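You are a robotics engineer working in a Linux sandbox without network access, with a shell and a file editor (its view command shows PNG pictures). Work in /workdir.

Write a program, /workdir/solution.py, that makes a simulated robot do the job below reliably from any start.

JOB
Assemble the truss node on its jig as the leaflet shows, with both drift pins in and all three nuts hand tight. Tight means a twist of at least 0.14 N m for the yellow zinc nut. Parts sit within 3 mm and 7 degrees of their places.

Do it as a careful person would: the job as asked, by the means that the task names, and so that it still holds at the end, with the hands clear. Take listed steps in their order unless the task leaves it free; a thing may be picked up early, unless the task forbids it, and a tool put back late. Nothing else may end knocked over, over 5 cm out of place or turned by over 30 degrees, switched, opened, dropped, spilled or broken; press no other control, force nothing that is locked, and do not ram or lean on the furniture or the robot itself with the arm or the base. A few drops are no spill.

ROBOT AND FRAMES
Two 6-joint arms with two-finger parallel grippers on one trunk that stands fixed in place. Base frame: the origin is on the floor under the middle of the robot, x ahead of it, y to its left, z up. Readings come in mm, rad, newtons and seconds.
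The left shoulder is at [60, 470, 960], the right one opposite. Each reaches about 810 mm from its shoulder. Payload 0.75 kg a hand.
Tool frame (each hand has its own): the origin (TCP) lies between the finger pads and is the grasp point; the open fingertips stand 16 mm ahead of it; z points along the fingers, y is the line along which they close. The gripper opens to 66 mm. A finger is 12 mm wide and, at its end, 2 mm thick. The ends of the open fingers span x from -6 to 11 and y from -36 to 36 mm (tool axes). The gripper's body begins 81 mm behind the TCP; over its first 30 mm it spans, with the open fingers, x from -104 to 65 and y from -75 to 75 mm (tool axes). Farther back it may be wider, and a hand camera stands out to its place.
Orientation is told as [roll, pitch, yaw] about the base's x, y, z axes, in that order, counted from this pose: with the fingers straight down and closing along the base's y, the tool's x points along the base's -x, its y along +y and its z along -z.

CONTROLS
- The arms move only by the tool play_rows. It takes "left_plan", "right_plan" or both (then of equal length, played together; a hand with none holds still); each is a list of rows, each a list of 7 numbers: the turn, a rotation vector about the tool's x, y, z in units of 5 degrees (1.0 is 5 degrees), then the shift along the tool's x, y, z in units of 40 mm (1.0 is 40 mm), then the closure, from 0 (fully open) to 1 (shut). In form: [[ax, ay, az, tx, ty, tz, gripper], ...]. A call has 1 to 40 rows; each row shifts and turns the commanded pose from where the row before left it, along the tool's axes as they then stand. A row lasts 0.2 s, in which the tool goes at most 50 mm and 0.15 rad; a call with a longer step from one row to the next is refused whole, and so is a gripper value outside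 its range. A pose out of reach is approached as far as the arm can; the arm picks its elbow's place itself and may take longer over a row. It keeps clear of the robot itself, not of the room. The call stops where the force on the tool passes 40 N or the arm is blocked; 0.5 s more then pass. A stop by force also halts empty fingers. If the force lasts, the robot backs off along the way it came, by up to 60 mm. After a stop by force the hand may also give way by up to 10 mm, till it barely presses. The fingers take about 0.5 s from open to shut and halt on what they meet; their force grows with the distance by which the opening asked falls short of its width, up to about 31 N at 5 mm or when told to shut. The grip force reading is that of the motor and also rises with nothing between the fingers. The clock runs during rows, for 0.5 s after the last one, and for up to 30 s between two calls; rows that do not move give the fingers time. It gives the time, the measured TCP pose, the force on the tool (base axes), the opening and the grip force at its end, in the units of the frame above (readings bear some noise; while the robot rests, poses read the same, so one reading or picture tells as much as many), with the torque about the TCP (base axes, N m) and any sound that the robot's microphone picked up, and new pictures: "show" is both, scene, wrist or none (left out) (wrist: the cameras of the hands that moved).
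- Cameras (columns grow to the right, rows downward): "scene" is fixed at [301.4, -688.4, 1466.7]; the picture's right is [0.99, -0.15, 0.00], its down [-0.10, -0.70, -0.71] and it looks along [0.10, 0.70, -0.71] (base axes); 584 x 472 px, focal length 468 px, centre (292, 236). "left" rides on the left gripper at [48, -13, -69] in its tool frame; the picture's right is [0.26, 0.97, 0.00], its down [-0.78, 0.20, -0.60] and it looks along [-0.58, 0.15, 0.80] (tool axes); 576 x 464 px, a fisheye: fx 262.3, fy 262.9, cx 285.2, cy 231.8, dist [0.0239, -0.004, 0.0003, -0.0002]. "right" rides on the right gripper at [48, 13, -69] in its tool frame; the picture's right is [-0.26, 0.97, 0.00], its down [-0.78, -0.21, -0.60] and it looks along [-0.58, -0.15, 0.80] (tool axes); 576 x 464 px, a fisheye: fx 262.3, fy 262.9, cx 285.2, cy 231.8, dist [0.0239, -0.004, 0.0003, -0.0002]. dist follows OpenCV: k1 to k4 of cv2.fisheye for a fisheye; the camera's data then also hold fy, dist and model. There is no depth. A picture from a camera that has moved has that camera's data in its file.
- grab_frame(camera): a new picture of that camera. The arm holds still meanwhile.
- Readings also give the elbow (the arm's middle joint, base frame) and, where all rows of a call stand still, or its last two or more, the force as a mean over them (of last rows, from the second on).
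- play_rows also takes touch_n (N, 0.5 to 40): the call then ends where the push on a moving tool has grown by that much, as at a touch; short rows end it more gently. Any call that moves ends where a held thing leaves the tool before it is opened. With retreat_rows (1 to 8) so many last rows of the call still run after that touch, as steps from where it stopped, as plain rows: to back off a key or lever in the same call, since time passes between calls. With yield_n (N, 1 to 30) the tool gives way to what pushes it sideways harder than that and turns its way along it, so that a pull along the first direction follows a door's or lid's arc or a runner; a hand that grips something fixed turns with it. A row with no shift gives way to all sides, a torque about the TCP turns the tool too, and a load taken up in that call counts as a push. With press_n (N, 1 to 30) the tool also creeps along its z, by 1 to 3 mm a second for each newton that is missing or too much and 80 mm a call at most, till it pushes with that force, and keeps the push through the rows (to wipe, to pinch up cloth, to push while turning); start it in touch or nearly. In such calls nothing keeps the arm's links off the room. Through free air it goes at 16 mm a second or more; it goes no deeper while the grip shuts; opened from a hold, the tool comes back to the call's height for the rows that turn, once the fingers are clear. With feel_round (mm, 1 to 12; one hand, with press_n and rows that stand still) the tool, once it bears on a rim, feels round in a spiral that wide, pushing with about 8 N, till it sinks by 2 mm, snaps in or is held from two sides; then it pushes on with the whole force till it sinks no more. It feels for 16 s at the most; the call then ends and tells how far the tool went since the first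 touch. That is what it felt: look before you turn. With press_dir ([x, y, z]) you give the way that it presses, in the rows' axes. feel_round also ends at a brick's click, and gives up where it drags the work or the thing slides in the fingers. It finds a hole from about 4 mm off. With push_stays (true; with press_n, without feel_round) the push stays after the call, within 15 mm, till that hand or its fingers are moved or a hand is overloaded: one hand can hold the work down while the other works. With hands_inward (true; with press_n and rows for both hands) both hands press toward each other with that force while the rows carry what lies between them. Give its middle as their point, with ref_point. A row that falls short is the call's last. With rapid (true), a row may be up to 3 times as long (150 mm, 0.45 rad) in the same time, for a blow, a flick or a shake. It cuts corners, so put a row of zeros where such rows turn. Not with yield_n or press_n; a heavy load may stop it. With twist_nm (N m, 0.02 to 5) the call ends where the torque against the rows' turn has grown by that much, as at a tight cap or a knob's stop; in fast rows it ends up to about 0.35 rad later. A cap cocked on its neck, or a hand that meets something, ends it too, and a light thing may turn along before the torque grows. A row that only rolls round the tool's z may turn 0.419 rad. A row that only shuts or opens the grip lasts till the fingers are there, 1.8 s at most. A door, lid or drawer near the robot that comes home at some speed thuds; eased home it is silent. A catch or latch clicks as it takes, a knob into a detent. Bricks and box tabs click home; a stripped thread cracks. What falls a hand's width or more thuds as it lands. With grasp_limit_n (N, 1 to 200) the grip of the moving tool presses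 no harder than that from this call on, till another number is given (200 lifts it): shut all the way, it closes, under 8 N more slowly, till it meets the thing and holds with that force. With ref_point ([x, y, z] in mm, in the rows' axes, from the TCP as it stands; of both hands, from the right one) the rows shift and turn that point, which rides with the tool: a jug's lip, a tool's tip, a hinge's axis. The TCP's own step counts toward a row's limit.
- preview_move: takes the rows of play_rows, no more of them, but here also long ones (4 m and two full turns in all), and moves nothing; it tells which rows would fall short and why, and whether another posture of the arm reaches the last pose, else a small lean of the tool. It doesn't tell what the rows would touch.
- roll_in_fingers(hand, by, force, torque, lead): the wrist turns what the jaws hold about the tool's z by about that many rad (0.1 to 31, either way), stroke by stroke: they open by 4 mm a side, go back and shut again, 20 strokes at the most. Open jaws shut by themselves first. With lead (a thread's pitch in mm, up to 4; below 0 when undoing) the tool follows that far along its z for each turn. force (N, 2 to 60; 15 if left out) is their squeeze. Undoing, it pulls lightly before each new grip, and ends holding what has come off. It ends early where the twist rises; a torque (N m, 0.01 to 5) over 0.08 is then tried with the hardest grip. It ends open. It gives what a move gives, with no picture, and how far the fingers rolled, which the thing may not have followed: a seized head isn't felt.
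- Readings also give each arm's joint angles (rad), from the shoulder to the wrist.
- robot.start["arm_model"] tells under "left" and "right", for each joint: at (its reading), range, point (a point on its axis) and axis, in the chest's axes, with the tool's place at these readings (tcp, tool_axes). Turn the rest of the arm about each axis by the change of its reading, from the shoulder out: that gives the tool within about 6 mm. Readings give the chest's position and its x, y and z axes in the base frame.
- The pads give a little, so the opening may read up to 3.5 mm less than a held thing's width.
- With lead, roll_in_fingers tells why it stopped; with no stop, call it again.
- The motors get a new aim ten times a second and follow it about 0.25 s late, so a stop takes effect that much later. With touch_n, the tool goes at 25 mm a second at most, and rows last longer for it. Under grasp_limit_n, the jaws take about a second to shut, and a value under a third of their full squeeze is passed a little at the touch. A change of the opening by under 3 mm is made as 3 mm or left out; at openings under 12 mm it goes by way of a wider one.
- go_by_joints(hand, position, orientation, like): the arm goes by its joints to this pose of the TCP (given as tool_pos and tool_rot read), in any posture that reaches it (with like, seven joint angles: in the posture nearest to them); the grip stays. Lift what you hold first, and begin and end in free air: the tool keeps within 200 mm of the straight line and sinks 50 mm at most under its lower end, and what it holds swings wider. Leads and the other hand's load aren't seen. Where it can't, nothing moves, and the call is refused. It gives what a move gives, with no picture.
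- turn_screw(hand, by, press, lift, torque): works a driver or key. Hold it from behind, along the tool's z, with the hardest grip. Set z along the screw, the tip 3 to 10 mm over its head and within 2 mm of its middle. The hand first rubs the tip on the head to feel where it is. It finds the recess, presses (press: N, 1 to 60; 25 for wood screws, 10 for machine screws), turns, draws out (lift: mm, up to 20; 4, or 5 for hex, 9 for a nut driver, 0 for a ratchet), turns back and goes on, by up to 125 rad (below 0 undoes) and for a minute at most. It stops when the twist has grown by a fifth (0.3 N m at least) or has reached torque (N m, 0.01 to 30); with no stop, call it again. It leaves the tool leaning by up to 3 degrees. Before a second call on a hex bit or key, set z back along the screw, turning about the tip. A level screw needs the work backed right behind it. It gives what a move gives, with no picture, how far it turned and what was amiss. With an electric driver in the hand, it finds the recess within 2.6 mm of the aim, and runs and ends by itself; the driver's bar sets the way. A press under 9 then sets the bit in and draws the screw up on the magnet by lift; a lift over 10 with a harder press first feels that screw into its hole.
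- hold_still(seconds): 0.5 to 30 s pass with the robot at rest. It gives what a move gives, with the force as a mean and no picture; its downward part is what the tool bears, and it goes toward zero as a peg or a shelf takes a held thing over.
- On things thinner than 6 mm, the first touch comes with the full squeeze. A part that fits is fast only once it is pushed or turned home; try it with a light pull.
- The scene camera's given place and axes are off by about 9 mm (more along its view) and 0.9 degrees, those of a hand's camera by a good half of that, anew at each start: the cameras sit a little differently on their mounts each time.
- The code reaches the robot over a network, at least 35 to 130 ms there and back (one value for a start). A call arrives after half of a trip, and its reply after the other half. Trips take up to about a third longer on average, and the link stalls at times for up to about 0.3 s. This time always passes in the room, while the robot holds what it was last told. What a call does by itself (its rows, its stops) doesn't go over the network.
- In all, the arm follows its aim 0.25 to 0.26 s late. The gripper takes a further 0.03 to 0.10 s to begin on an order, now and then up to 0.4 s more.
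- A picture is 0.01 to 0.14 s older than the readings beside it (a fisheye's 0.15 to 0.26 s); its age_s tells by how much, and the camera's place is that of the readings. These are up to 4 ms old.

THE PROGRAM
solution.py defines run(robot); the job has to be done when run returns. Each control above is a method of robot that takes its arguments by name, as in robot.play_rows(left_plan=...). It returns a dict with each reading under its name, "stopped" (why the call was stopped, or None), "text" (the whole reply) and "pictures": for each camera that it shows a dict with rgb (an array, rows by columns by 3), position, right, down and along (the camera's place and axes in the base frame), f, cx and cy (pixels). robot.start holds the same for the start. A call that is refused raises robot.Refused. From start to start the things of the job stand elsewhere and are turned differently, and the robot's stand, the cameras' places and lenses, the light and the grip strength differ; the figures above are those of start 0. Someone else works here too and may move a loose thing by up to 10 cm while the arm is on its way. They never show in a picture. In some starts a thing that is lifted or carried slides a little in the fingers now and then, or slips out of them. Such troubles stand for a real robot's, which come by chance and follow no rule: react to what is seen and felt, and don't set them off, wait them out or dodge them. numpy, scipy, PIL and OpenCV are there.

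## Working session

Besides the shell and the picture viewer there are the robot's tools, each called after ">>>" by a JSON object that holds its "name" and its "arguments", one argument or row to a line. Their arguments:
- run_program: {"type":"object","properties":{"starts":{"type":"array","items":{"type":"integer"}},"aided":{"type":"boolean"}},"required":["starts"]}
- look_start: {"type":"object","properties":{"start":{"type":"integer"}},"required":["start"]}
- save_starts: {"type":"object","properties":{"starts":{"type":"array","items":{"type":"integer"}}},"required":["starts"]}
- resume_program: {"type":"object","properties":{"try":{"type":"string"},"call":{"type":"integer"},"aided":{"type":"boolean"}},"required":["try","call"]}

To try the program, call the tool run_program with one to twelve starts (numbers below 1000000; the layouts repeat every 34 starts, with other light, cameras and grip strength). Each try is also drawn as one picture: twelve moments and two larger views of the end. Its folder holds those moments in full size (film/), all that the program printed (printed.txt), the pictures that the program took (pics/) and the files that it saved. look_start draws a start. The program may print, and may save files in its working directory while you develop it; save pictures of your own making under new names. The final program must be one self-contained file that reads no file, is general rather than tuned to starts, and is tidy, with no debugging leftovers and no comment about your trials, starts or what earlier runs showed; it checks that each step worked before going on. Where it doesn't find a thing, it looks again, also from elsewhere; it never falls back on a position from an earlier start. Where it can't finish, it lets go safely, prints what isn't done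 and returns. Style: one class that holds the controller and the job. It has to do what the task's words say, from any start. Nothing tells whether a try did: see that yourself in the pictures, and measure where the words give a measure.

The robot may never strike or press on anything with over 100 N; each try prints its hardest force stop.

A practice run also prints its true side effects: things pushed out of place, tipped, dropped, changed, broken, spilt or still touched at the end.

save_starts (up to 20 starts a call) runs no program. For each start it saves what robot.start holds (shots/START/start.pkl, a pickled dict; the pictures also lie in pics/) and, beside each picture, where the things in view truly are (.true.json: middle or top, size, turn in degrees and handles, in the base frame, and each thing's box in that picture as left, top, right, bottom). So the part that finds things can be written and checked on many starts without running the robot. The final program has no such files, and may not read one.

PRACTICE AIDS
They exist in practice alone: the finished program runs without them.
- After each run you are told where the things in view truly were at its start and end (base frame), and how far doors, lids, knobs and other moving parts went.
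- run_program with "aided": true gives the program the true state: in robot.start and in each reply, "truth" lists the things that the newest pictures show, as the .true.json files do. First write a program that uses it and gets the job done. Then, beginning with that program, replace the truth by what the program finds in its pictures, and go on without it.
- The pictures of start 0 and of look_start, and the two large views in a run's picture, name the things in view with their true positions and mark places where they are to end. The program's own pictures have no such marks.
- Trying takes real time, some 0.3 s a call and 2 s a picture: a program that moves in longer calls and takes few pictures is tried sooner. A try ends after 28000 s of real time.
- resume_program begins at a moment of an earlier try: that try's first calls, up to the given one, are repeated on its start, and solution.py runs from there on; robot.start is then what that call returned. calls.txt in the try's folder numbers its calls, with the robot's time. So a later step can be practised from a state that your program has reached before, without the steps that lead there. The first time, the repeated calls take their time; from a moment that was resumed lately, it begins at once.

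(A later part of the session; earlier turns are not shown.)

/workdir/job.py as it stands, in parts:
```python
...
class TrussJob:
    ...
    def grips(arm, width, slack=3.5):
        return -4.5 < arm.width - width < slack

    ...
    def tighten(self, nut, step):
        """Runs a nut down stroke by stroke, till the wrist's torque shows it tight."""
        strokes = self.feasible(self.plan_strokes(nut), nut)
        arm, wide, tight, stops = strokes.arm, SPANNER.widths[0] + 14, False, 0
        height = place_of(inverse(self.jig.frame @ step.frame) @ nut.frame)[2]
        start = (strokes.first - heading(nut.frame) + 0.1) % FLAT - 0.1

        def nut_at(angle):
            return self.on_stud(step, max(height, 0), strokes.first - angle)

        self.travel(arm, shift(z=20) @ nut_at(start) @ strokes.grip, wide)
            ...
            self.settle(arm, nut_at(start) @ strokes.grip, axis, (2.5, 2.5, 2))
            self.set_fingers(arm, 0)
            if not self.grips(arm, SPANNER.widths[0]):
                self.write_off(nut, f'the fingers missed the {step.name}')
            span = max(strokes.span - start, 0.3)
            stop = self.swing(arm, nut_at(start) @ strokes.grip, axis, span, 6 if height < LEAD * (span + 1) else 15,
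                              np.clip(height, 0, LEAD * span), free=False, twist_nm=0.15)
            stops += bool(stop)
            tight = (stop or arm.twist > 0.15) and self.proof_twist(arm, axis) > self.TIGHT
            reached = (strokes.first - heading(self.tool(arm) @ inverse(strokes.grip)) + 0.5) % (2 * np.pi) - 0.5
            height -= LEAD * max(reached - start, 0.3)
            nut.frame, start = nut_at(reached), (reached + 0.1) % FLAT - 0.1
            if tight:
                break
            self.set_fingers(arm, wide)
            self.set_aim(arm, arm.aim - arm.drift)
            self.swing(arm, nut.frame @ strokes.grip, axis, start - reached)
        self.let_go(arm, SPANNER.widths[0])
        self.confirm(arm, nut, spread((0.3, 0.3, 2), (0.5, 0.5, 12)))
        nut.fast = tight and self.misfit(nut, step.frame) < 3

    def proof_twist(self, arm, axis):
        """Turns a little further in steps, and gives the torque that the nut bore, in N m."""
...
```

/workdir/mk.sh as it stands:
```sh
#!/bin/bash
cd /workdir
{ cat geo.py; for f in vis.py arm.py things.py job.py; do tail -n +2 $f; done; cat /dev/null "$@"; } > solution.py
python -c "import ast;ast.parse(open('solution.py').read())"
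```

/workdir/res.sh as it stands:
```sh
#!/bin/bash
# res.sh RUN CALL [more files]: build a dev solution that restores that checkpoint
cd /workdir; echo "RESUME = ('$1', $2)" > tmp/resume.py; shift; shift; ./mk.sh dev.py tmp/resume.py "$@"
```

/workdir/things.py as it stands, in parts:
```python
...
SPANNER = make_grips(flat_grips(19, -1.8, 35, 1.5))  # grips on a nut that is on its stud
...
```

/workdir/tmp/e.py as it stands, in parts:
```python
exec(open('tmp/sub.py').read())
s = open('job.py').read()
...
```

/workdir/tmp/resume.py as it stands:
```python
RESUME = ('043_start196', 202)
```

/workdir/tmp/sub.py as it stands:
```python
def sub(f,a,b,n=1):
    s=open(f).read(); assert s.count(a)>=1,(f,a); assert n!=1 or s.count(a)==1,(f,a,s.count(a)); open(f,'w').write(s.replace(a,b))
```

```bash
cd /workdir && python show.py 046_start277 380 640 -v | grep -v "^   go \|jig v" | cut -c1-170 | grep -v "set_aim" | grep "tighten/set_fingers\|swing\|proof\|==\|strokes\|inspect" | awk '!/play 4 t/' | cut -c1-150 | head -120
```

```text
380 play_rows swing/follow/follow/play 23 t 637.0 right [435.7, -21.3, 811.7] w 33.3 F [-3.3, -3.8, 0.6] 
381 play_rows attempt/tighten/set_fingers/play 2 t 638.1 right [436.1, -21.0, 812.0] w 18.2 F [-5.1, -4.9, 1.9] 
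382 play_rows swing/follow/follow/play 23 t 644.9 right [439.2, -24.3, 812.2] w 18.2 F [-6.4, -9.7, -0.6] 
383 play_rows attempt/tighten/set_fingers/play 2 t 646.0 right [439.6, -24.1, 813.1] w 33.3 F [-6.3, -8.4, 0.4] 
385 play_rows swing/follow/follow/play 23 t 652.0 right [436.1, -20.8, 810.1] w 33.3 F [2.4, 2.7, 0.7] 
386 play_rows attempt/tighten/set_fingers/play 2 t 653.2 right [436.0, -20.8, 810.0] w 18.2 F [-3.0, -2.5, -0.3] 
387 play_rows swing/follow/follow/play 23 t 659.9 right [439.5, -24.7, 810.3] w 18.2 F [-4.3, -6.5, -3.0] 
388 play_rows attempt/tighten/set_fingers/play 2 t 661.1 right [440.5, -25.4, 812.7] w 33.3 F [-6.3, -8.7, 1.2] 
390 play_rows swing/follow/follow/play 23 t 667.1 right [436.2, -21.0, 811.7] w 33.3 F [-5.1, -5.7, 0.9] 
391 play_rows attempt/tighten/set_fingers/play 2 t 668.3 right [436.2, -21.4, 811.6] w 18.2 F [-4.7, -6.2, 1.8] 
392 play_rows swing/follow/follow/play 23 t 675.0 right [438.8, -24.5, 811.8] w 18.2 F [-5.8, -7.8, 1.0] 
393 play_rows attempt/tighten/set_fingers/play 2 t 676.2 right [439.0, -24.2, 811.5] w 33.3 F [-6.6, -8.5, 0.4] 
395 play_rows swing/follow/follow/play 23 t 682.1 right [435.5, -20.7, 810.8] w 33.3 F [-4.4, -4.9, 0.3] 
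396 play_rows attempt/tighten/set_fingers/play 2 t 683.7 right [436.2, -20.6, 811.0] w 18.2 F [-4.8, -5.9, 1.1] 
397 play_rows swing/follow/follow/play 23 t 690.1 right [439.3, -24.7, 811.2] w 18.2 F [-5.2, -7.3, -0.1] 
398 play_rows attempt/tighten/set_fingers/play 2 t 691.4 right [439.2, -24.8, 811.2] w 33.3 F [-4.6, -7.8, -0.2] 
400 play_rows swing/follow/follow/play 23 t 697.4 right [436.7, -21.0, 809.9] w 33.3 F [-7.0, -6.9, 0.2] 
401 play_rows attempt/tighten/set_fingers/play 2 t 698.5 right [436.3, -21.0, 809.8] w 18.2 F [-4.6, -4.1, 2.4] 
402 play_rows swing/follow/follow/play 23 t 704.9 right [439.6, -24.7, 810.2] w 18.2 F [-5.3, -6.3, -0.3] 
403 play_rows attempt/tighten/set_fingers/play 2 t 706.1 right [439.5, -24.9, 810.2] w 33.3 F [-3.0, -4.0, 1.0] 
405 play_rows swing/follow/follow/play 23 t 712.0 right [436.8, -20.6, 809.6] w 33.3 F [-6.6, -7.4, 0.1] 
406 play_rows attempt/tighten/set_fingers/play 2 t 713.2 right [436.3, -20.6, 809.4] w 18.2 F [-4.2, -4.3, 2.0] 
407 play_rows swing/follow/follow/play 23 t 719.9 right [439.5, -24.7, 809.6] w 18.2 F [-5.4, -8.1, 0.7] 
408 play_rows attempt/tighten/set_fingers/play 2 t 721.1 right [439.1, -25.2, 809.6] w 33.3 F [-5.7, -7.8, 0.3] 
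410 play_rows swing/follow/follow/play 23 t 727.0 right [435.9, -21.1, 809.4] w 33.3 F [-4.7, -5.4, 0.4] 
411 play_rows attempt/tighten/set_fingers/play 2 t 728.2 right [436.2, -21.1, 809.4] w 18.2 F [-1.4, -1.7, 0.9] 
412 play_rows swing/follow/follow/play 23 t 733.4 right [439.2, -24.4, 809.7] w 18.2 F [-6.3, -8.8, 0.5] 
413 play_rows attempt/tighten/set_fingers/play 2 t 734.5 right [439.5, -24.1, 809.3] w 33.3 F [-0.1, -0.7, 1.2] 
415 play_rows swing/follow/follow/play 23 t 740.5 right [435.6, -20.9, 810.0] w 33.3 F [-6.0, -6.7, 1.1] 
416 play_rows attempt/tighten/set_fingers/play 2 t 741.6 right [436.1, -20.9, 810.0] w 18.2 F [-6.1, -6.3, -0.3] 
417 play_rows swing/follow/follow/play 23 t 748.4 right [439.7, -24.4, 810.1] w 18.2 F [-4.9, -6.8, 1.9] 
418 play_rows attempt/tighten/set_fingers/play 2 t 749.6 right [439.6, -24.5, 809.6] w 33.0 F [-5.0, -6.7, 0.7] 
420 play_rows swing/follow/follow/play 23 t 755.5 right [435.7, -21.4, 809.1] w 33.0 F [-2.6, -3.8, 1.8] 
421 play_rows attempt/tighten/set_fingers/play 2 t 756.7 right [436.2, -21.2, 808.8] w 18.2 F [-6.7, -6.9, 0.3] 
422 play_rows swing/follow/follow/play 23 t 764.2 right [439.2, -24.5, 809.1] w 18.2 F [-7.8, -9.2, 2.4] 
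423 play_rows attempt/tighten/set_fingers/play 2 t 765.4 right [438.8, -24.7, 807.6] w 33.3 F [-5.9, -8.4, 0.5] 
425 play_rows swing/follow/follow/play 23 t 771.3 right [435.5, -21.0, 807.4] w 33.3 F [-4.8, -5.9, 1.2] 
426 play_rows attempt/tighten/set_fingers/play 2 t 772.5 right [436.2, -20.8, 807.4] w 18.2 F [-7.0, -7.5, 1.0] 
427 play_rows swing/follow/follow/play 23 t 778.5 right [439.3, -24.6, 807.6] w 18.2 F [-5.1, -7.7, 0.7] 
428 play_rows attempt/tighten/set_fingers/play 2 t 779.6 right [439.3, -24.7, 807.5] w 33.3 F [-3.5, -7.6, 1.1] 
430 play_rows swing/follow/follow/play 23 t 785.6 right [435.8, -21.7, 806.4] w 33.3 F [-1.8, -1.4, 1.8] 
431 play_rows attempt/tighten/set_fingers/play 2 t 786.8 right [436.2, -21.7, 806.4] w 18.2 F [-4.7, -5.5, 1.2] 
432 play_rows swing/follow/follow/play 23 t 792.3 right [439.2, -24.5, 806.6] w 18.2 F [-6.9, -9.1, 0.2] 
433 play_rows attempt/tighten/set_fingers/play 2 t 793.7 right [439.2, -24.5, 806.9] w 33.3 F [-5.6, -7.4, 1.0] 
435 play_rows swing/follow/follow/play 23 t 799.6 right [436.8, -21.5, 805.2] w 33.3 F [0.7, 0.1, 0.6] 
436 play_rows attempt/tighten/set_fingers/play 2 t 800.8 right [436.1, -20.9, 805.1] w 18.2 F [-6.2, -6.9, 0.5] 
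437 play_rows swing/follow/follow/play 23 t 807.2 right [439.3, -24.9, 805.5] w 18.2 F [-5.2, -6.7, -0.3] 
438 play_rows attempt/tighten/set_fingers/play 2 t 808.3 right [439.2, -24.5, 807.1] w 33.3 F [-0.9, -1.5, 1.4] 
440 play_rows swing/follow/follow/play 23 t 814.3 right [436.1, -21.2, 805.1] w 33.3 F [-5.7, -6.6, 0.7] 
441 play_rows attempt/tighten/set_fingers/play 2 t 815.4 right [436.2, -21.2, 805.1] w 18.2 F [-5.9, -6.6, -0.3] 
442 play_rows swing/follow/follow/play 40 t 828.4 right [442.8, -25.8, 805.8] w 20.8 F [-3.2, -6.9, 0.1] 
443 play_rows swing/follow/follow/play 3 t 829.6 right [443.4, -26.3, 805.5] w 20.8 F [-1.2, -3.1, 3.0] 
444 play_rows swing/follow/follow/play 3 t 830.7 right [443.8, -26.6, 805.6] w 20.8 F [-7.2, -10.4, 2.8] 
447 play_rows swing/follow/follow/play 5 t 834.5 right [451.6, -33.3, 806.2] w 0.0 F [-2.8, -8.5, -0.7] 
448 play_rows swing/follow/follow/play 5 t 836.1 right [451.4, -33.7, 806.3] w 0.0 F [-3.6, -8.1, 0.3] 
   proof {'twist': np.float64(0.01), 'width': 0.0}
450 play_rows attempt/tighten/set_fingers/play 2 t 838.4 right [452.0, -33.5, 804.4] w 33.0 F [3.0, 4.1, 0.7] 
452 play_rows swing/follow/follow/play 24 t 844.5 right [436.9, -20.7, 803.4] w 33.0 F [2.2, 3.1, 0.6] 
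453 play_rows attempt/tighten/set_fingers/play 2 t 845.7 right [436.7, -20.7, 803.3] w 20.5 F [-0.6, 0.3, 0.9] 
454 play_rows swing/follow/follow/play 39 t 855.3 right [435.7, -22.9, 805.0] w 20.8 F [-6.8, -9.5, 0.8] 
455 play_rows swing/follow/follow/play 3 t 856.4 right [435.5, -22.8, 805.1] w 20.8 F [-5.6, -6.5, -1.5] 
   proof {'twist': np.float64(0.15), 'width': 20.8}
460 play_rows attempt/tighten/set_fingers/play 2 t 862.9 right [434.5, -21.9, 805.4] w 32.6 F [-5.0, -5.8, 1.1] 
462 play_rows swing/follow/follow/play 23 t 868.8 right [436.1, -22.2, 805.0] w 32.6 F [-6.2, -6.7, 1.4] 
463 play_rows attempt/tighten/set_fingers/play 2 t 870.0 right [436.6, -22.1, 805.0] w 20.8 F [-3.3, -2.4, 3.8] 
464 play_rows swing/follow/follow/play 40 t 873.8 right [437.7, -21.0, 805.0] w 18.2 F [-2.9, -3.6, -1.3] stopped in row 12 (right hand): the torque g
466 play_rows swing/follow/follow/play 3 t 875.7 right [437.6, -20.9, 805.1] w 18.2 F [4.3, 3.3, -1.2] 
   proof {'twist': np.float64(0.35), 'width': 19.5}
   inspect nut v474 share 0.72 n 56 change [-0.05  0.   -0.31] at [437.9  -19.09 792.02] onjig [74.95  0.   51.68] yaw 59.5 lean 0.1
== left nut call 474 index 474
   inspect nut v477 share 0.86 n 77 change [-0.29  0.7   0.38] at [ 515.49 -514.54  747.51] onjig [ 151.02 -495.64    6.77] yaw 86.1 lean 0.0
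497 play_rows swing/follow/follow/play 20 t 923.3 right [429.0, 43.3, 814.4] w 18.2 F [-5.3, -8.0, 2.2] 
   inspect nut v503 share 0.72 n 64 change [-0.03  0.08  0.04] at [429.89  48.15 802.33] onjig [67.14 67.25 62.04] yaw 144.8 lean 0.4
== left nut call 503 index 503
   strokes {'arm': 'left', 'cost': np.float64(1.04), 'tilt': 0, 'span': 240}
514 play_rows attempt/tighten/set_fingers/play 2 t 949.1 left [429.5, 47.9, 813.4] w 18.2 F [-0.6, 2.3, 3.8] 
515 play_rows swing/follow/follow/play 31 t 958.7 left [425.6, 46.6, 812.7] w 18.2 F [9.6, -10.9, -9.8] 
516 play_rows attempt/tighten/set_fingers/play 2 t 959.9 left [425.4, 44.7, 820.0] w 33.3 F [7.4, -8.1, -2.4] 
518 play_rows swing/follow/follow/play 38 t 968.8 left [429.7, 49.2, 816.8] w 33.3 F [5.1, -5.4, -2.5] 
521 play_rows attempt/tighten/set_fingers/play 2 t 972.2 left [428.7, 50.4, 811.9] w 18.2 F [1.2, -1.5, 3.9] 
522 play_rows swing/follow/follow/play 38 t 981.6 left [424.4, 46.2, 810.9] w 18.2 F [9.2, -10.1, -10.0] 
523 play_rows attempt/tighten/set_fingers/play 2 t 982.7 left [424.5, 44.8, 816.0] w 33.3 F [4.3, -5.6, -3.4] 
525 play_rows swing/follow/follow/play 38 t 991.7 left [429.1, 49.1, 815.8] w 33.3 F [6.6, -6.8, -2.2] 
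528 play_rows attempt/tighten/set_fingers/play 2 t 995.0 left [429.1, 51.3, 811.1] w 18.2 F [3.6, -3.3, 5.8] 
529 play_rows swing/follow/follow/play 38 t 1003.6 left [423.6, 45.8, 809.8] w 18.2 F [7.7, -8.8, -5.2] 
530 play_rows attempt/tighten/set_fingers/play 2 t 1004.8 left [424.6, 44.3, 815.9] w 33.3 F [7.8, -8.7, -2.1] 
532 play_rows swing/follow/follow/play 38 t 1013.7 left [428.6, 49.7, 814.5] w 33.3 F [3.4, -4.4, -2.0] 
535 play_rows attempt/tighten/set_fingers/play 2 t 1017.1 left [428.9, 51.0, 810.6] w 18.2 F [0.2, -0.6, 6.7] 
536 play_rows swing/follow/follow/play 38 t 1026.0 left [423.9, 45.9, 809.5] w 18.2 F [3.8, -3.9, -6.2] 
537 play_rows attempt/tighten/set_fingers/play 2 t 1027.0 left [423.8, 45.4, 810.9] w 33.3 F [2.9, -3.7, -3.7] 
539 play_rows swing/follow/follow/play 38 t 1036.0 left [428.5, 49.5, 813.8] w 33.3 F [7.8, -8.2, -2.6] 
542 play_rows attempt/tighten/set_fingers/play 2 t 1039.3 left [428.8, 50.6, 810.3] w 18.2 F [2.4, -1.7, 7.2] 
543 play_rows swing/follow/follow/play 38 t 1047.5 left [424.3, 46.2, 809.3] w 18.2 F [2.7, -2.5, -10.4] 
544 play_rows attempt/tighten/set_fingers/play 2 t 1048.6 left [424.0, 45.0, 812.2] w 33.3 F [3.2, -3.4, -3.2] 
546 play_rows swing/follow/follow/play 38 t 1057.6 left [428.0, 49.3, 811.3] w 33.3 F [8.0, -8.8, -2.8] 
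551 play_rows attempt/tighten/set_fingers/play 2 t 1063.1 left [428.8, 50.8, 808.3] w 18.2 F [-1.5, 1.7, 4.7] 
552 play_rows swing/follow/follow/play 38 t 1071.7 left [423.7, 45.8, 807.2] w 18.2 F [4.1, -5.0, -4.4] 
553 play_rows attempt/tighten/set_fingers/play 2 t 1072.9 left [423.7, 45.6, 807.5] w 33.3 F [4.9, -6.0, -2.6] 
555 play_rows swing/follow/follow/play 38 t 1081.8 left [429.7, 49.8, 809.8] w 33.3 F [7.5, -7.8, -2.3] 
556 play_rows attempt/tighten/set_fingers/play 2 t 1083.0 left [428.3, 49.4, 809.9] w 18.2 F [5.5, -6.4, -0.4] 
557 play_rows swing/follow/follow/play 38 t 1093.6 left [425.4, 46.4, 808.9] w 18.2 F [6.5, -5.7, -0.9] 
558 play_rows attempt/tighten/set_fingers/play 2 t 1094.8 left [424.9, 45.9, 808.8] w 33.3 F [5.5, -5.8, -3.1] 
560 play_rows swing/follow/follow/play 38 t 1103.7 left [428.3, 49.3, 808.5] w 33.3 F [7.1, -8.4, -2.0] 
561 play_rows attempt/tighten/set_fingers/play 2 t 1104.9 left [428.3, 49.3, 808.5] w 18.2 F [8.4, -9.0, 0.6] 
562 play_rows swing/follow/follow/play 38 t 1116.7 left [425.5, 46.4, 807.4] w 18.2 F [1.0, -0.1, -1.1] 
563 play_rows attempt/tighten/set_fingers/play 2 t 1117.8 left [425.3, 46.2, 807.7] w 33.3 F [1.6, -0.9, -2.5] 
565 play_rows swing/follow/follow/play 38 t 1126.8 left [429.7, 49.6, 807.9] w 33.3 F [7.5, -7.4, -2.3] 
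572 play_rows attempt/tighten/set_fingers/play 2 t 1134.5 left [428.8, 50.3, 803.8] w 18.2 F [2.9, -2.1, 5.4] 
573 play_rows swing/follow/follow/play 40 t 1147.1 left [430.0, 44.3, 803.3] w 18.2 F [4.5, -3.2, 4.8] 
574 play_rows swing/follow/follow/play 35 t 1154.7 left [424.5, 46.1, 803.1] w 18.2 F [7.1, -8.3, -9.6] 
575 play_rows attempt/tighten/set_fingers/play 2 t 1155.8 left [424.0, 46.0, 804.7] w 33.3 F [4.7, -5.6, -3.0] 
577 play_rows swing/follow/follow/play 38 t 1164.8 left [429.7, 49.6, 807.2] w 33.3 F [7.3, -8.0, -2.8] 
582 play_rows attempt/tighten/set_fingers/play 2 t 1170.5 left [428.6, 50.3, 803.5] w 18.2 F [-0.2, 0.5, 3.5] 
583 play_rows swing/follow/follow/play 40 t 1179.5 left [436.0, 36.3, 804.8] w 17.9 F [8.5, -10.5, -6.5] 
584 play_rows swing/follow/follow/play 35 t 1182.5 left [418.2, 32.4, 807.6] w 0.0 F [-0.2, 0.5, -0.4] stopped in row 11 (left hand): the held thing l
586 play_rows swing/follow/follow/play 3 t 1184.5 left [417.5, 32.8, 808.8] w 0.0 F [2.7, -3.6, -3.2] 
587 play_rows swing/follow/follow/play 3 t 1185.6 left [416.5, 34.5, 809.2] w 0.0 F [0.7, -0.3, -2.7] 
   proof {'twist': np.float64(0.03), 'width': 0.0}
591 play_rows attempt/tighten/set_fingers/play 2 t 1190.7 left [412.3, 32.2, 809.7] w 33.0 F [3.6, -6.2, -2.7] 
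593 play_rows swing/follow/follow/play 31 t 1198.2 left [429.5, 50.0, 806.2] w 33.0 F [4.1, -4.4, -2.7] 
```

```bash
cd /workdir && python - <<'E'
exec(open('tmp/sub.py').read())
sub('job.py', '''        """Runs a nut down stroke by stroke, till the wrist's torque shows it tight."""
''', '''        """Runs a nut down in strokes, till the wrist's torque shows it tight or the fingers slip off its flats."""
''')
sub('job.py', '''            tight = (stop or arm.twist > 0.15) and self.proof_twist(arm, axis) > self.TIGHT
''', '''            resists = (stop or arm.twist > 0.15) and self.grips(arm, SPANNER.widths[0])
            tight = resists and self.proof_twist(arm, axis) > self.TIGHT
''')
sub('job.py', '''            if tight:
                break
''', '''            if tight or not self.grips(arm, SPANNER.widths[0], 0.8):
                break
''')
E
awk 'length>120' job.py; python show.py 046_start274 380 520 -q | grep "=="; python show.py 046_start277 330 640 -q | grep "=="; python show.py 046_start283 0 70 -q | grep "=="
```

```text
== left nut call 510 index 510
== middle nut call 333 index 333
== middle nut call 351 index 351
== left nut call 474 index 474
== left nut call 503 index 503
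== right nut call 627 index 627
== tube strut call 0 index 0
== tube strut call 51 index 51
== tube strut call 62 index 62
== tube strut call 68 index 68
```

```bash
cd /workdir && python show.py 046_start274 300 420 -q | grep "==" ; ./res.sh 046_start277 351
```

```text
== right washer call 316 index 316
== middle nut call 345 index 345
== middle nut call 372 index 372
```

>>> {"name": "resume_program", "arguments": {
  "try": "046_start277",
  "call": 351
}}

```text
start 277: the program ran to its end; ended at 1406 s after 313 calls; force stops 0; side effects: none; picture: runs/047_start277/film.png
truly, at the start (base frame, mm): long flat brace middle [356.0, 325.0, 765.0], turned -70.0 degrees; short flat brace middle [436.0, 354.0, 765.0], turned -70.0 degrees; tube strut middle [626.0, 288.0, 757.0], turned -163.0 degrees; drift pin middle [559.0, -327.0, 792.0], turned -101.0 degrees; drift pin middle [543.0, -405.0, 792.0], turned -101.0 degrees; large washer middle [479.0, -292.0, 759.0], turned -101.0 degrees; large washer middle [468.0, -349.0, 759.0], turned -101.0 degrees; large washer middle [456.0, -406.0, 759.0], turned -101.0 degrees; yellow zinc nut middle [527.0, -211.0, 757.0], turned 45.0 degrees; yellow zinc nut middle [718.0, -359.0, 745.0], turned -74.0 degrees; yellow zinc nut middle [512.0, -516.0, 745.0], turned -124.0 degrees; fixings holder middle [470.0, -350.0, 760.0], turned -101.0 degrees; brace rest middle [436.0, 354.0, 750.0], turned -70.0 degrees
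truly, at the end (base frame, mm): long flat brace middle [473.0, 93.0, 780.0], turned 45.0 degrees; short flat brace middle [463.0, -123.0, 780.0], turned 135.0 degrees; tube strut middle [496.0, -20.0, 780.0], turned -89.0 degrees; drift pin middle [519.0, 139.0, 794.0], turned 13.0 degrees; drift pin middle [498.0, -158.0, 795.0], turned -66.0 degrees; large washer middle [436.0, -20.0, 785.0], turned -112.0 degrees; large washer middle [427.0, 47.0, 785.0], turned -97.0 degrees; large washer middle [428.0, -87.0, 785.0], turned -114.0 degrees; yellow zinc nut middle [435.0, -20.0, 792.0], turned 154.0 degrees; yellow zinc nut middle [427.0, -87.0, 792.0], turned -84.0 degrees; yellow zinc nut middle [427.0, 47.0, 792.0], turned -24.0 degrees; brace rest middle [436.0, 354.0, 750.0], turned -70.0 degrees; fixings holder middle [470.0, -350.0, 760.0], turned -101.0 degrees
twist 0.28
twist 0.35
twist 0.4
The truss node is assembled.
```

```bash
cd /workdir && python show.py 047_start277 0 400 -v | grep -v "^   go \|jig v\|set_aim" | grep -B7 -A1 "proof {\|w 0.0\|^==" | grep -v "play [34] t" | cut -c1-170 | head -90; ./res.sh 046_start283 62
```

```text
== middle nut call 351 index 0
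   strokes {'arm': 'right', 'cost': np.float64(2.48), 'tilt': 10, 'span': 120}
--
90 play_rows attempt/tighten/set_fingers/play 2 t 808.3 right [436.1, -20.4, 805.6] w 18.2 F [-4.1, -4.0, 0.1] 
91 play_rows swing/follow/follow/play 40 t 816.7 right [439.9, -23.2, 805.5] w 18.2 F [1.2, 1.5, 2.3] stopped in row 32 (right hand): the torque grew by the amount asked;
   proof {'twist': np.float64(0.28), 'width': 18.9}
98 play_rows tighten/let_go/set_fingers/play 2 t 825.0 right [441.5, -22.5, 805.8] w 28.8 F [1.4, 2.3, 1.0] 
99 play_rows go/follow/follow/play 8 t 827.4 right [441.1, -21.9, 852.8] w 28.8 F [0.1, 1.0, -3.6] 
100 play_rows tighten/let_go/set_fingers/play 2 t 828.5 right [442.0, -20.6, 855.2] w 65.9 F [5.3, 7.1, -1.9] 
   inspect nut v101 share 0.42 n 31 change [-0.1  -0.03 -0.24] at [437.86 -19.12 792.09] onjig [74.9  -0.03 51.76] yaw 3.5 lean 0.0
== left nut call 452 index 101
   plan nut held False right cost 1.15 -> left nut [67.18 67.18 52.  ] toolz [ 0.25 -0.23 -0.94] took 0.1
--
121 play_rows go/follow/follow/play 6 t 864.3 right [428.0, 43.2, 814.7] w 18.2 F [3.1, 0.3, -17.5] 
   enter {'ok': True, 'misses': 0}
123 play_rows place/let_go/set_fingers/play 2 t 866.6 right [428.2, 43.7, 819.0] w 29.4 F [2.1, 0.6, -3.7] 
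124 play_rows go/follow/follow/play 8 t 868.8 right [428.9, 44.1, 866.4] w 29.4 F [0.8, 1.1, -3.0] 
125 play_rows place/let_go/set_fingers/play 2 t 869.9 right [427.8, 45.2, 867.6] w 65.9 F [1.8, 3.2, -3.0] 
   inspect nut v126 share 0.76 n 67 change [-0.07  0.08  0.04] at [429.85  48.15 802.32] onjig [67.11 67.25 62.04] yaw 144.9 lean 0.4
== left nut call 477 index 126
   strokes {'arm': 'left', 'cost': np.float64(1.04), 'tilt': 0, 'span': 240}
--
197 play_rows attempt/tighten/set_fingers/play 2 t 1088.1 left [428.6, 49.7, 804.9] w 18.2 F [2.7, -2.7, 6.1] 
198 play_rows swing/follow/follow/play 40 t 1089.7 left [428.6, 49.5, 804.9] w 18.2 F [-4.1, 4.7, -3.6] stopped in row 4 (left hand): the torque grew by the amount asked;
   proof {'twist': np.float64(0.35), 'width': 18.9}
205 play_rows tighten/let_go/set_fingers/play 2 t 1098.4 left [428.6, 48.4, 805.0] w 28.8 F [-3.2, 2.7, -0.5] 
206 play_rows go/follow/follow/play 8 t 1100.6 left [428.9, 47.9, 851.6] w 28.8 F [1.2, -0.8, -3.4] 
207 play_rows tighten/let_go/set_fingers/play 2 t 1101.8 left [430.3, 46.7, 855.8] w 65.6 F [2.4, -3.1, -2.1] 
   inspect nut v208 share 0.72 n 59 change [-0.04 -0.02  0.32] at [429.89  48.05 792.6 ] onjig [67.14 67.16 52.32] yaw 66.5 lean 0.2
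== right nut call 559 index 208
   plan nut held False right cost 1.69 -> right nut [ 67.18 -67.18  52.  ] toolz [ 0.5   0.06 -0.87] took 0.1
--
243 play_rows go/follow/follow/play 5 t 1155.4 right [429.4, -90.3, 817.2] w 18.2 F [4.8, 3.9, -16.8] 
   enter {'ok': True, 'misses': 0}
245 play_rows place/let_go/set_fingers/play 2 t 1157.5 right [430.1, -89.7, 820.0] w 29.1 F [1.2, 1.9, -3.3] 
246 play_rows go/follow/follow/play 8 t 1159.7 right [428.8, -87.4, 867.0] w 29.1 F [0.3, 2.2, -3.2] 
247 play_rows place/let_go/set_fingers/play 2 t 1160.8 right [428.8, -87.4, 867.5] w 65.9 F [1.4, 2.1, -2.0] 
   inspect nut v248 share 0.85 n 76 change [-0.09 -0.03  0.14] at [430.22 -86.31 802.51] onjig [ 67.09 -67.21  62.14] yaw 94.7 lean 0.7
== right nut call 599 index 248
   strokes {'arm': 'right', 'cost': np.float64(0.84), 'tilt': 0, 'span': 240}
--
298 play_rows swing/follow/follow/play 40 t 1380.5 right [431.8, -88.5, 803.8] w 18.2 F [1.8, 2.6, 4.0] 
299 play_rows swing/follow/follow/play 34 t 1386.5 right [430.9, -93.1, 803.6] w 18.2 F [-3.0, -3.2, 0.0] stopped in row 27 (right hand): the torque grew by the amount as
   proof {'twist': np.float64(0.4), 'width': 18.9}
306 play_rows tighten/let_go/set_fingers/play 2 t 1394.9 right [430.4, -93.0, 803.7] w 28.8 F [6.2, 6.0, -3.6] 
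```

>>> {"name": "resume_program", "arguments": {
  "try": "046_start283",
  "call": 62
}}

```text
start 283: the program ran to its end; ended at 1749 s after 772 calls; force stops 0; side effects: none; picture: runs/048_start283/film.png
truly, at the start (base frame, mm): long flat brace middle [460.0, 472.0, 765.0], turned -95.0 degrees; short flat brace middle [544.0, 465.0, 765.0], turned -95.0 degrees; tube strut middle [682.0, 385.0, 757.0], turned -176.0 degrees; drift pin middle [626.0, -122.0, 792.0], turned -89.0 degrees; drift pin middle [628.0, -202.0, 792.0], turned -89.0 degrees; large washer middle [540.0, -106.0, 759.0], turned -89.0 degrees; large washer middle [542.0, -164.0, 759.0], turned -89.0 degrees; large washer middle [543.0, -222.0, 759.0], turned -89.0 degrees; yellow zinc nut middle [332.0, 82.0, 745.0], turned -143.0 degrees; yellow zinc nut middle [627.0, -299.0, 745.0], turned -43.0 degrees; yellow zinc nut middle [368.0, -119.0, 745.0], turned -121.0 degrees; fixings holder middle [544.0, -164.0, 760.0], turned -89.0 degrees; brace rest middle [544.0, 465.0, 750.0], turned -95.0 degrees
truly, at the end (base frame, mm): long flat brace middle [523.0, 243.0, 780.0], turned -135.0 degrees; short flat brace middle [513.0, 28.0, 780.0], turned 135.0 degrees; tube strut middle [546.0, 129.0, 780.0], turned -90.0 degrees; drift pin middle [569.0, 289.0, 794.0], turned -109.0 degrees; drift pin middle [549.0, -7.0, 795.0], turned -42.0 degrees; large washer middle [485.0, 129.0, 785.0], turned -157.0 degrees; large washer middle [478.0, 197.0, 785.0], turned -99.0 degrees; large washer middle [478.0, 63.0, 785.0], turned -115.0 degrees; yellow zinc nut middle [485.0, 130.0, 792.0], turned -31.0 degrees; yellow zinc nut middle [477.0, 63.0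, 792.0], turned -20.0 degrees; yellow zinc nut middle [477.0, 197.0, 792.0], turned -9.0 degrees; brace rest middle [544.0, 465.0, 750.0], turned -95.0 degrees; fixings holder middle [544.0, -164.0, 760.0], turned -89.0 degrees
the tube strut didn't go on
twist 0.5
twist 0.52
the right nut didn't go on
twist 0.05
twist 0.05
twist 0.48
The truss node is assembled.
```

```bash
cd /workdir && ./res.sh 046_start274 372
```

```text
(no output)
```

>>> {"name": "resume_program", "arguments": {
  "try": "046_start274",
  "call": 372
}}

```text
start 274: the program ran to its end; ended at 1695 s after 366 calls; force stops 0; side effects: none; picture: runs/049_start274/film.png
truly, at the start (base frame, mm): long flat brace middle [378.0, 401.0, 765.0], turned -90.0 degrees; short flat brace middle [463.0, 401.0, 765.0], turned -90.0 degrees; tube strut middle [655.0, 351.0, 757.0], turned 167.0 degrees; drift pin middle [568.0, -313.0, 792.0], turned -101.0 degrees; drift pin middle [553.0, -392.0, 792.0], turned -101.0 degrees; large washer middle [489.0, -279.0, 759.0], turned -101.0 degrees; large washer middle [477.0, -336.0, 759.0], turned -101.0 degrees; large washer middle [466.0, -393.0, 759.0], turned -101.0 degrees; yellow zinc nut middle [664.0, -159.0, 745.0], turned -176.0 degrees; yellow zinc nut middle [348.0, -120.0, 745.0], turned 65.0 degrees; yellow zinc nut middle [341.0, -186.0, 745.0], turned -150.0 degrees; fixings holder middle [480.0, -336.0, 760.0], turned -101.0 degrees; truss node leaflet middle [795.0, -49.0, 873.0], turned -91.0 degrees
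truly, at the end (base frame, mm): long flat brace middle [524.0, 143.0, 780.0], turned -135.0 degrees; short flat brace middle [513.0, -73.0, 780.0], turned -45.0 degrees; tube strut middle [544.0, 30.0, 780.0], turned -90.0 degrees; drift pin middle [570.0, 189.0, 795.0], turned -175.0 degrees; drift pin middle [549.0, -108.0, 795.0], turned -87.0 degrees; large washer middle [485.0, 31.0, 785.0], turned -68.0 degrees; large washer middle [477.0, 96.0, 785.0], turned -81.0 degrees; large washer middle [478.0, -37.0, 785.0], turned -114.0 degrees; yellow zinc nut middle [477.0, -37.0, 792.0], turned -146.0 degrees; yellow zinc nut middle [485.0, 30.0, 792.0], turned 150.0 degrees; yellow zinc nut middle [477.0, 97.0, 792.0], turned -91.0 degrees; brace rest middle [463.0, 401.0, 750.0], turned -90.0 degrees; fixings holder middle [480.0, -336.0, 760.0], turned -101.0 degrees
twist 0.38
twist 0.42
twist 0.32
The truss node is assembled.
```

```bash
cd /workdir && python show.py 049_start274 0 400 -v | grep -v "^   go \|jig v\|set_aim" | grep -B3 -A1 "proof {\|w 0.0\|strokes" | grep -v "play [34] t" | cut -c1-170 | head -60; grep -n "def tighten" -A 42 job.py
```

```text
== middle nut call 372 index 0
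   strokes {'arm': 'left', 'cost': np.float64(3.04), 'tilt': 30, 'span': 120}
2 play_rows travel/follow/follow/play 21 t 678.4 right [327.2, -448.9, 947.1] w 66.1 F [4.0, 0.1, 0.0] 
--
104 play_rows tighten/let_go/set_fingers/play 2 t 1011.6 left [493.7, 43.2, 866.1] w 66.1 F [2.5, -1.9, -3.0] 
   inspect nut v105 share 0.78 n 55 change [-0.06  0.08 -0.1 ] at [492.03  27.75 792.24] onjig [74.95  0.08 51.9 ] yaw -116.5 lean 0.2
== middle nut call 477 index 105
   strokes {'arm': 'left', 'cost': np.float64(2.99), 'tilt': 25, 'span': 120}
107 play_rows travel/follow/follow/play 24 t 1018.0 left [489.0, 46.8, 828.6] w 33.0 F [0.5, -0.4, 1.6] 
--
   proof {'twist': np.float64(0.38), 'width': 19.0}
118 play_rows tighten/let_go/set_fingers/play 2 t 1029.9 left [489.5, 49.1, 805.6] w 29.1 F [1.5, -1.3, -3.5] 
--
167 play_rows place/let_go/set_fingers/play 2 t 1112.2 left [482.7, 104.5, 865.5] w 66.1 F [2.6, -2.1, -3.2] 
   inspect nut v168 share 0.45 n 39 change [-0.11  0.07  0.12] at [484.82  94.97 802.37] onjig [67.06 67.25 62.12] yaw -94.5 lean 0.2
== left nut call 540 index 168
   strokes {'arm': 'left', 'cost': np.float64(0.84), 'tilt': 0, 'span': 240}
170 play_rows travel/follow/follow/play 22 t 1118.4 left [480.6, 110.2, 839.4] w 33.0 F [0.2, -0.7, 2.6] 
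--
   proof {'twist': np.float64(0.42), 'width': 18.5}
226 play_rows tighten/let_go/set_fingers/play 2 t 1333.1 left [477.3, 103.6, 809.9] w 29.4 F [6.7, -6.4, -2.7] 
--
257 play_rows place/let_go/set_fingers/play 2 t 1383.5 right [474.3, -39.9, 864.8] w 66.1 F [-0.3, 0.0, -2.7] 
   inspect nut v258 share 0.71 n 63 change [-0.09  0.05 -0.02] at [483.37 -39.38 802.39] onjig [ 67.07 -67.13  61.98] yaw -24.6 lean 0.8
== right nut call 630 index 258
   strokes {'arm': 'right', 'cost': np.float64(2.12), 'tilt': 20, 'span': 120}
260 play_rows travel/follow/follow/play 16 t 1388.3 right [476.5, -40.4, 831.5] w 33.0 F [-4.8, -4.5, 1.1] 
--
   proof {'twist': np.float64(0.32), 'width': 20.4}
359 play_rows tighten/let_go/set_fingers/play 2 t 1683.8 right [481.9, -39.8, 806.3] w 29.4 F [-4.0, -6.5, 1.0] 
912:    def tighten(self, nut, step):
913-        """Runs a nut down in strokes, till the wrist's torque shows it tight or the fingers slip off its flats."""
914-        strokes = self.feasible(self.plan_strokes(nut), nut)
915-        arm, wide, tight, stops = strokes.arm, SPANNER.widths[0] + 14, False, 0
916-        height = place_of(inverse(self.jig.frame @ step.frame) @ nut.frame)[2]
917-        start = (strokes.first - heading(nut.frame) + 0.1) % FLAT - 0.1
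918-
919-        def nut_at(angle):
920-            return self.on_stud(step, max(height, 0), strokes.first - angle)
921-
922-        self.travel(arm, shift(z=20) @ nut_at(start) @ strokes.grip, wide)
923-        self.look(arm)
924-        axis = place_of(nut_at(0))
925-        while height > -2 * PITCH and stops < 6:
926-            self.settle(arm, nut_at(start) @ strokes.grip, axis, (2.5, 2.5, 2))
927-            self.set_fingers(arm, 0)
928-            if not self.grips(arm, SPANNER.widths[0]):
929-                self.write_off(nut, f'the fingers missed the {step.name}')
930-            span = max(strokes.span - start, 0.3)
931-            stop = self.swing(arm, nut_at(start) @ strokes.grip, axis, span, 6 if height < LEAD * (span + 1) else 15,
932-                              np.clip(height, 0, LEAD * span), free=False, twist_nm=0.15)
933-            stops += bool(stop)
934-            resists = (stop or arm.twist > 0.15) and self.grips(arm, SPANNER.widths[0])
935-            tight = resists and self.proof_twist(arm, axis) > self.TIGHT
936-            reached = (strokes.first - heading(self.tool(arm) @ inverse(strokes.grip)) + 0.5) % (2 * np.pi) - 0.5
937-            height -= LEAD * max(reached - start, 0.3)
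938-            nut.frame, start = nut_at(reached), (reached + 0.1) % FLAT - 0.1
939-            if tight or not self.grips(arm, SPANNER.widths[0], 0.8):
940-                break
941-            self.set_fingers(arm, wide)
942-            self.set_aim(arm, arm.aim - arm.drift)
943-            self.swing(arm, nut.frame @ strokes.grip, axis, start - reached)
944-        self.let_go(arm, SPANNER.widths[0])
945-        self.confirm(arm, nut, spread((0.3, 0.3, 2), (0.5, 0.5, 12)))
946-        nut.fast = tight and self.misfit(nut, step.frame) < 3
947-
948-    def proof_twist(self, arm, axis):
949-        """Turns a little further in steps, and gives the torque that the nut bore, in N m."""
950-        tool, twists = self.tool(arm), []
951-        for angle in np.arange(4) * 0.05:
952-            self.swing(arm, shift(*axis) @ rot_z(-angle) @ shift(*-axis) @ tool, axis, 0.05, free=False)
953-            twists.append(arm.twist)
954-        self.go(arm, self.tool(arm), free=False)
```

```bash
cd /workdir && ./mk.sh dev.py && cp job.py old/job_v9.py && tail -3 solution.py
```

```text
        r = super().free_up(part)
        if r: print('dragged', part.kind.name)
        return r
```

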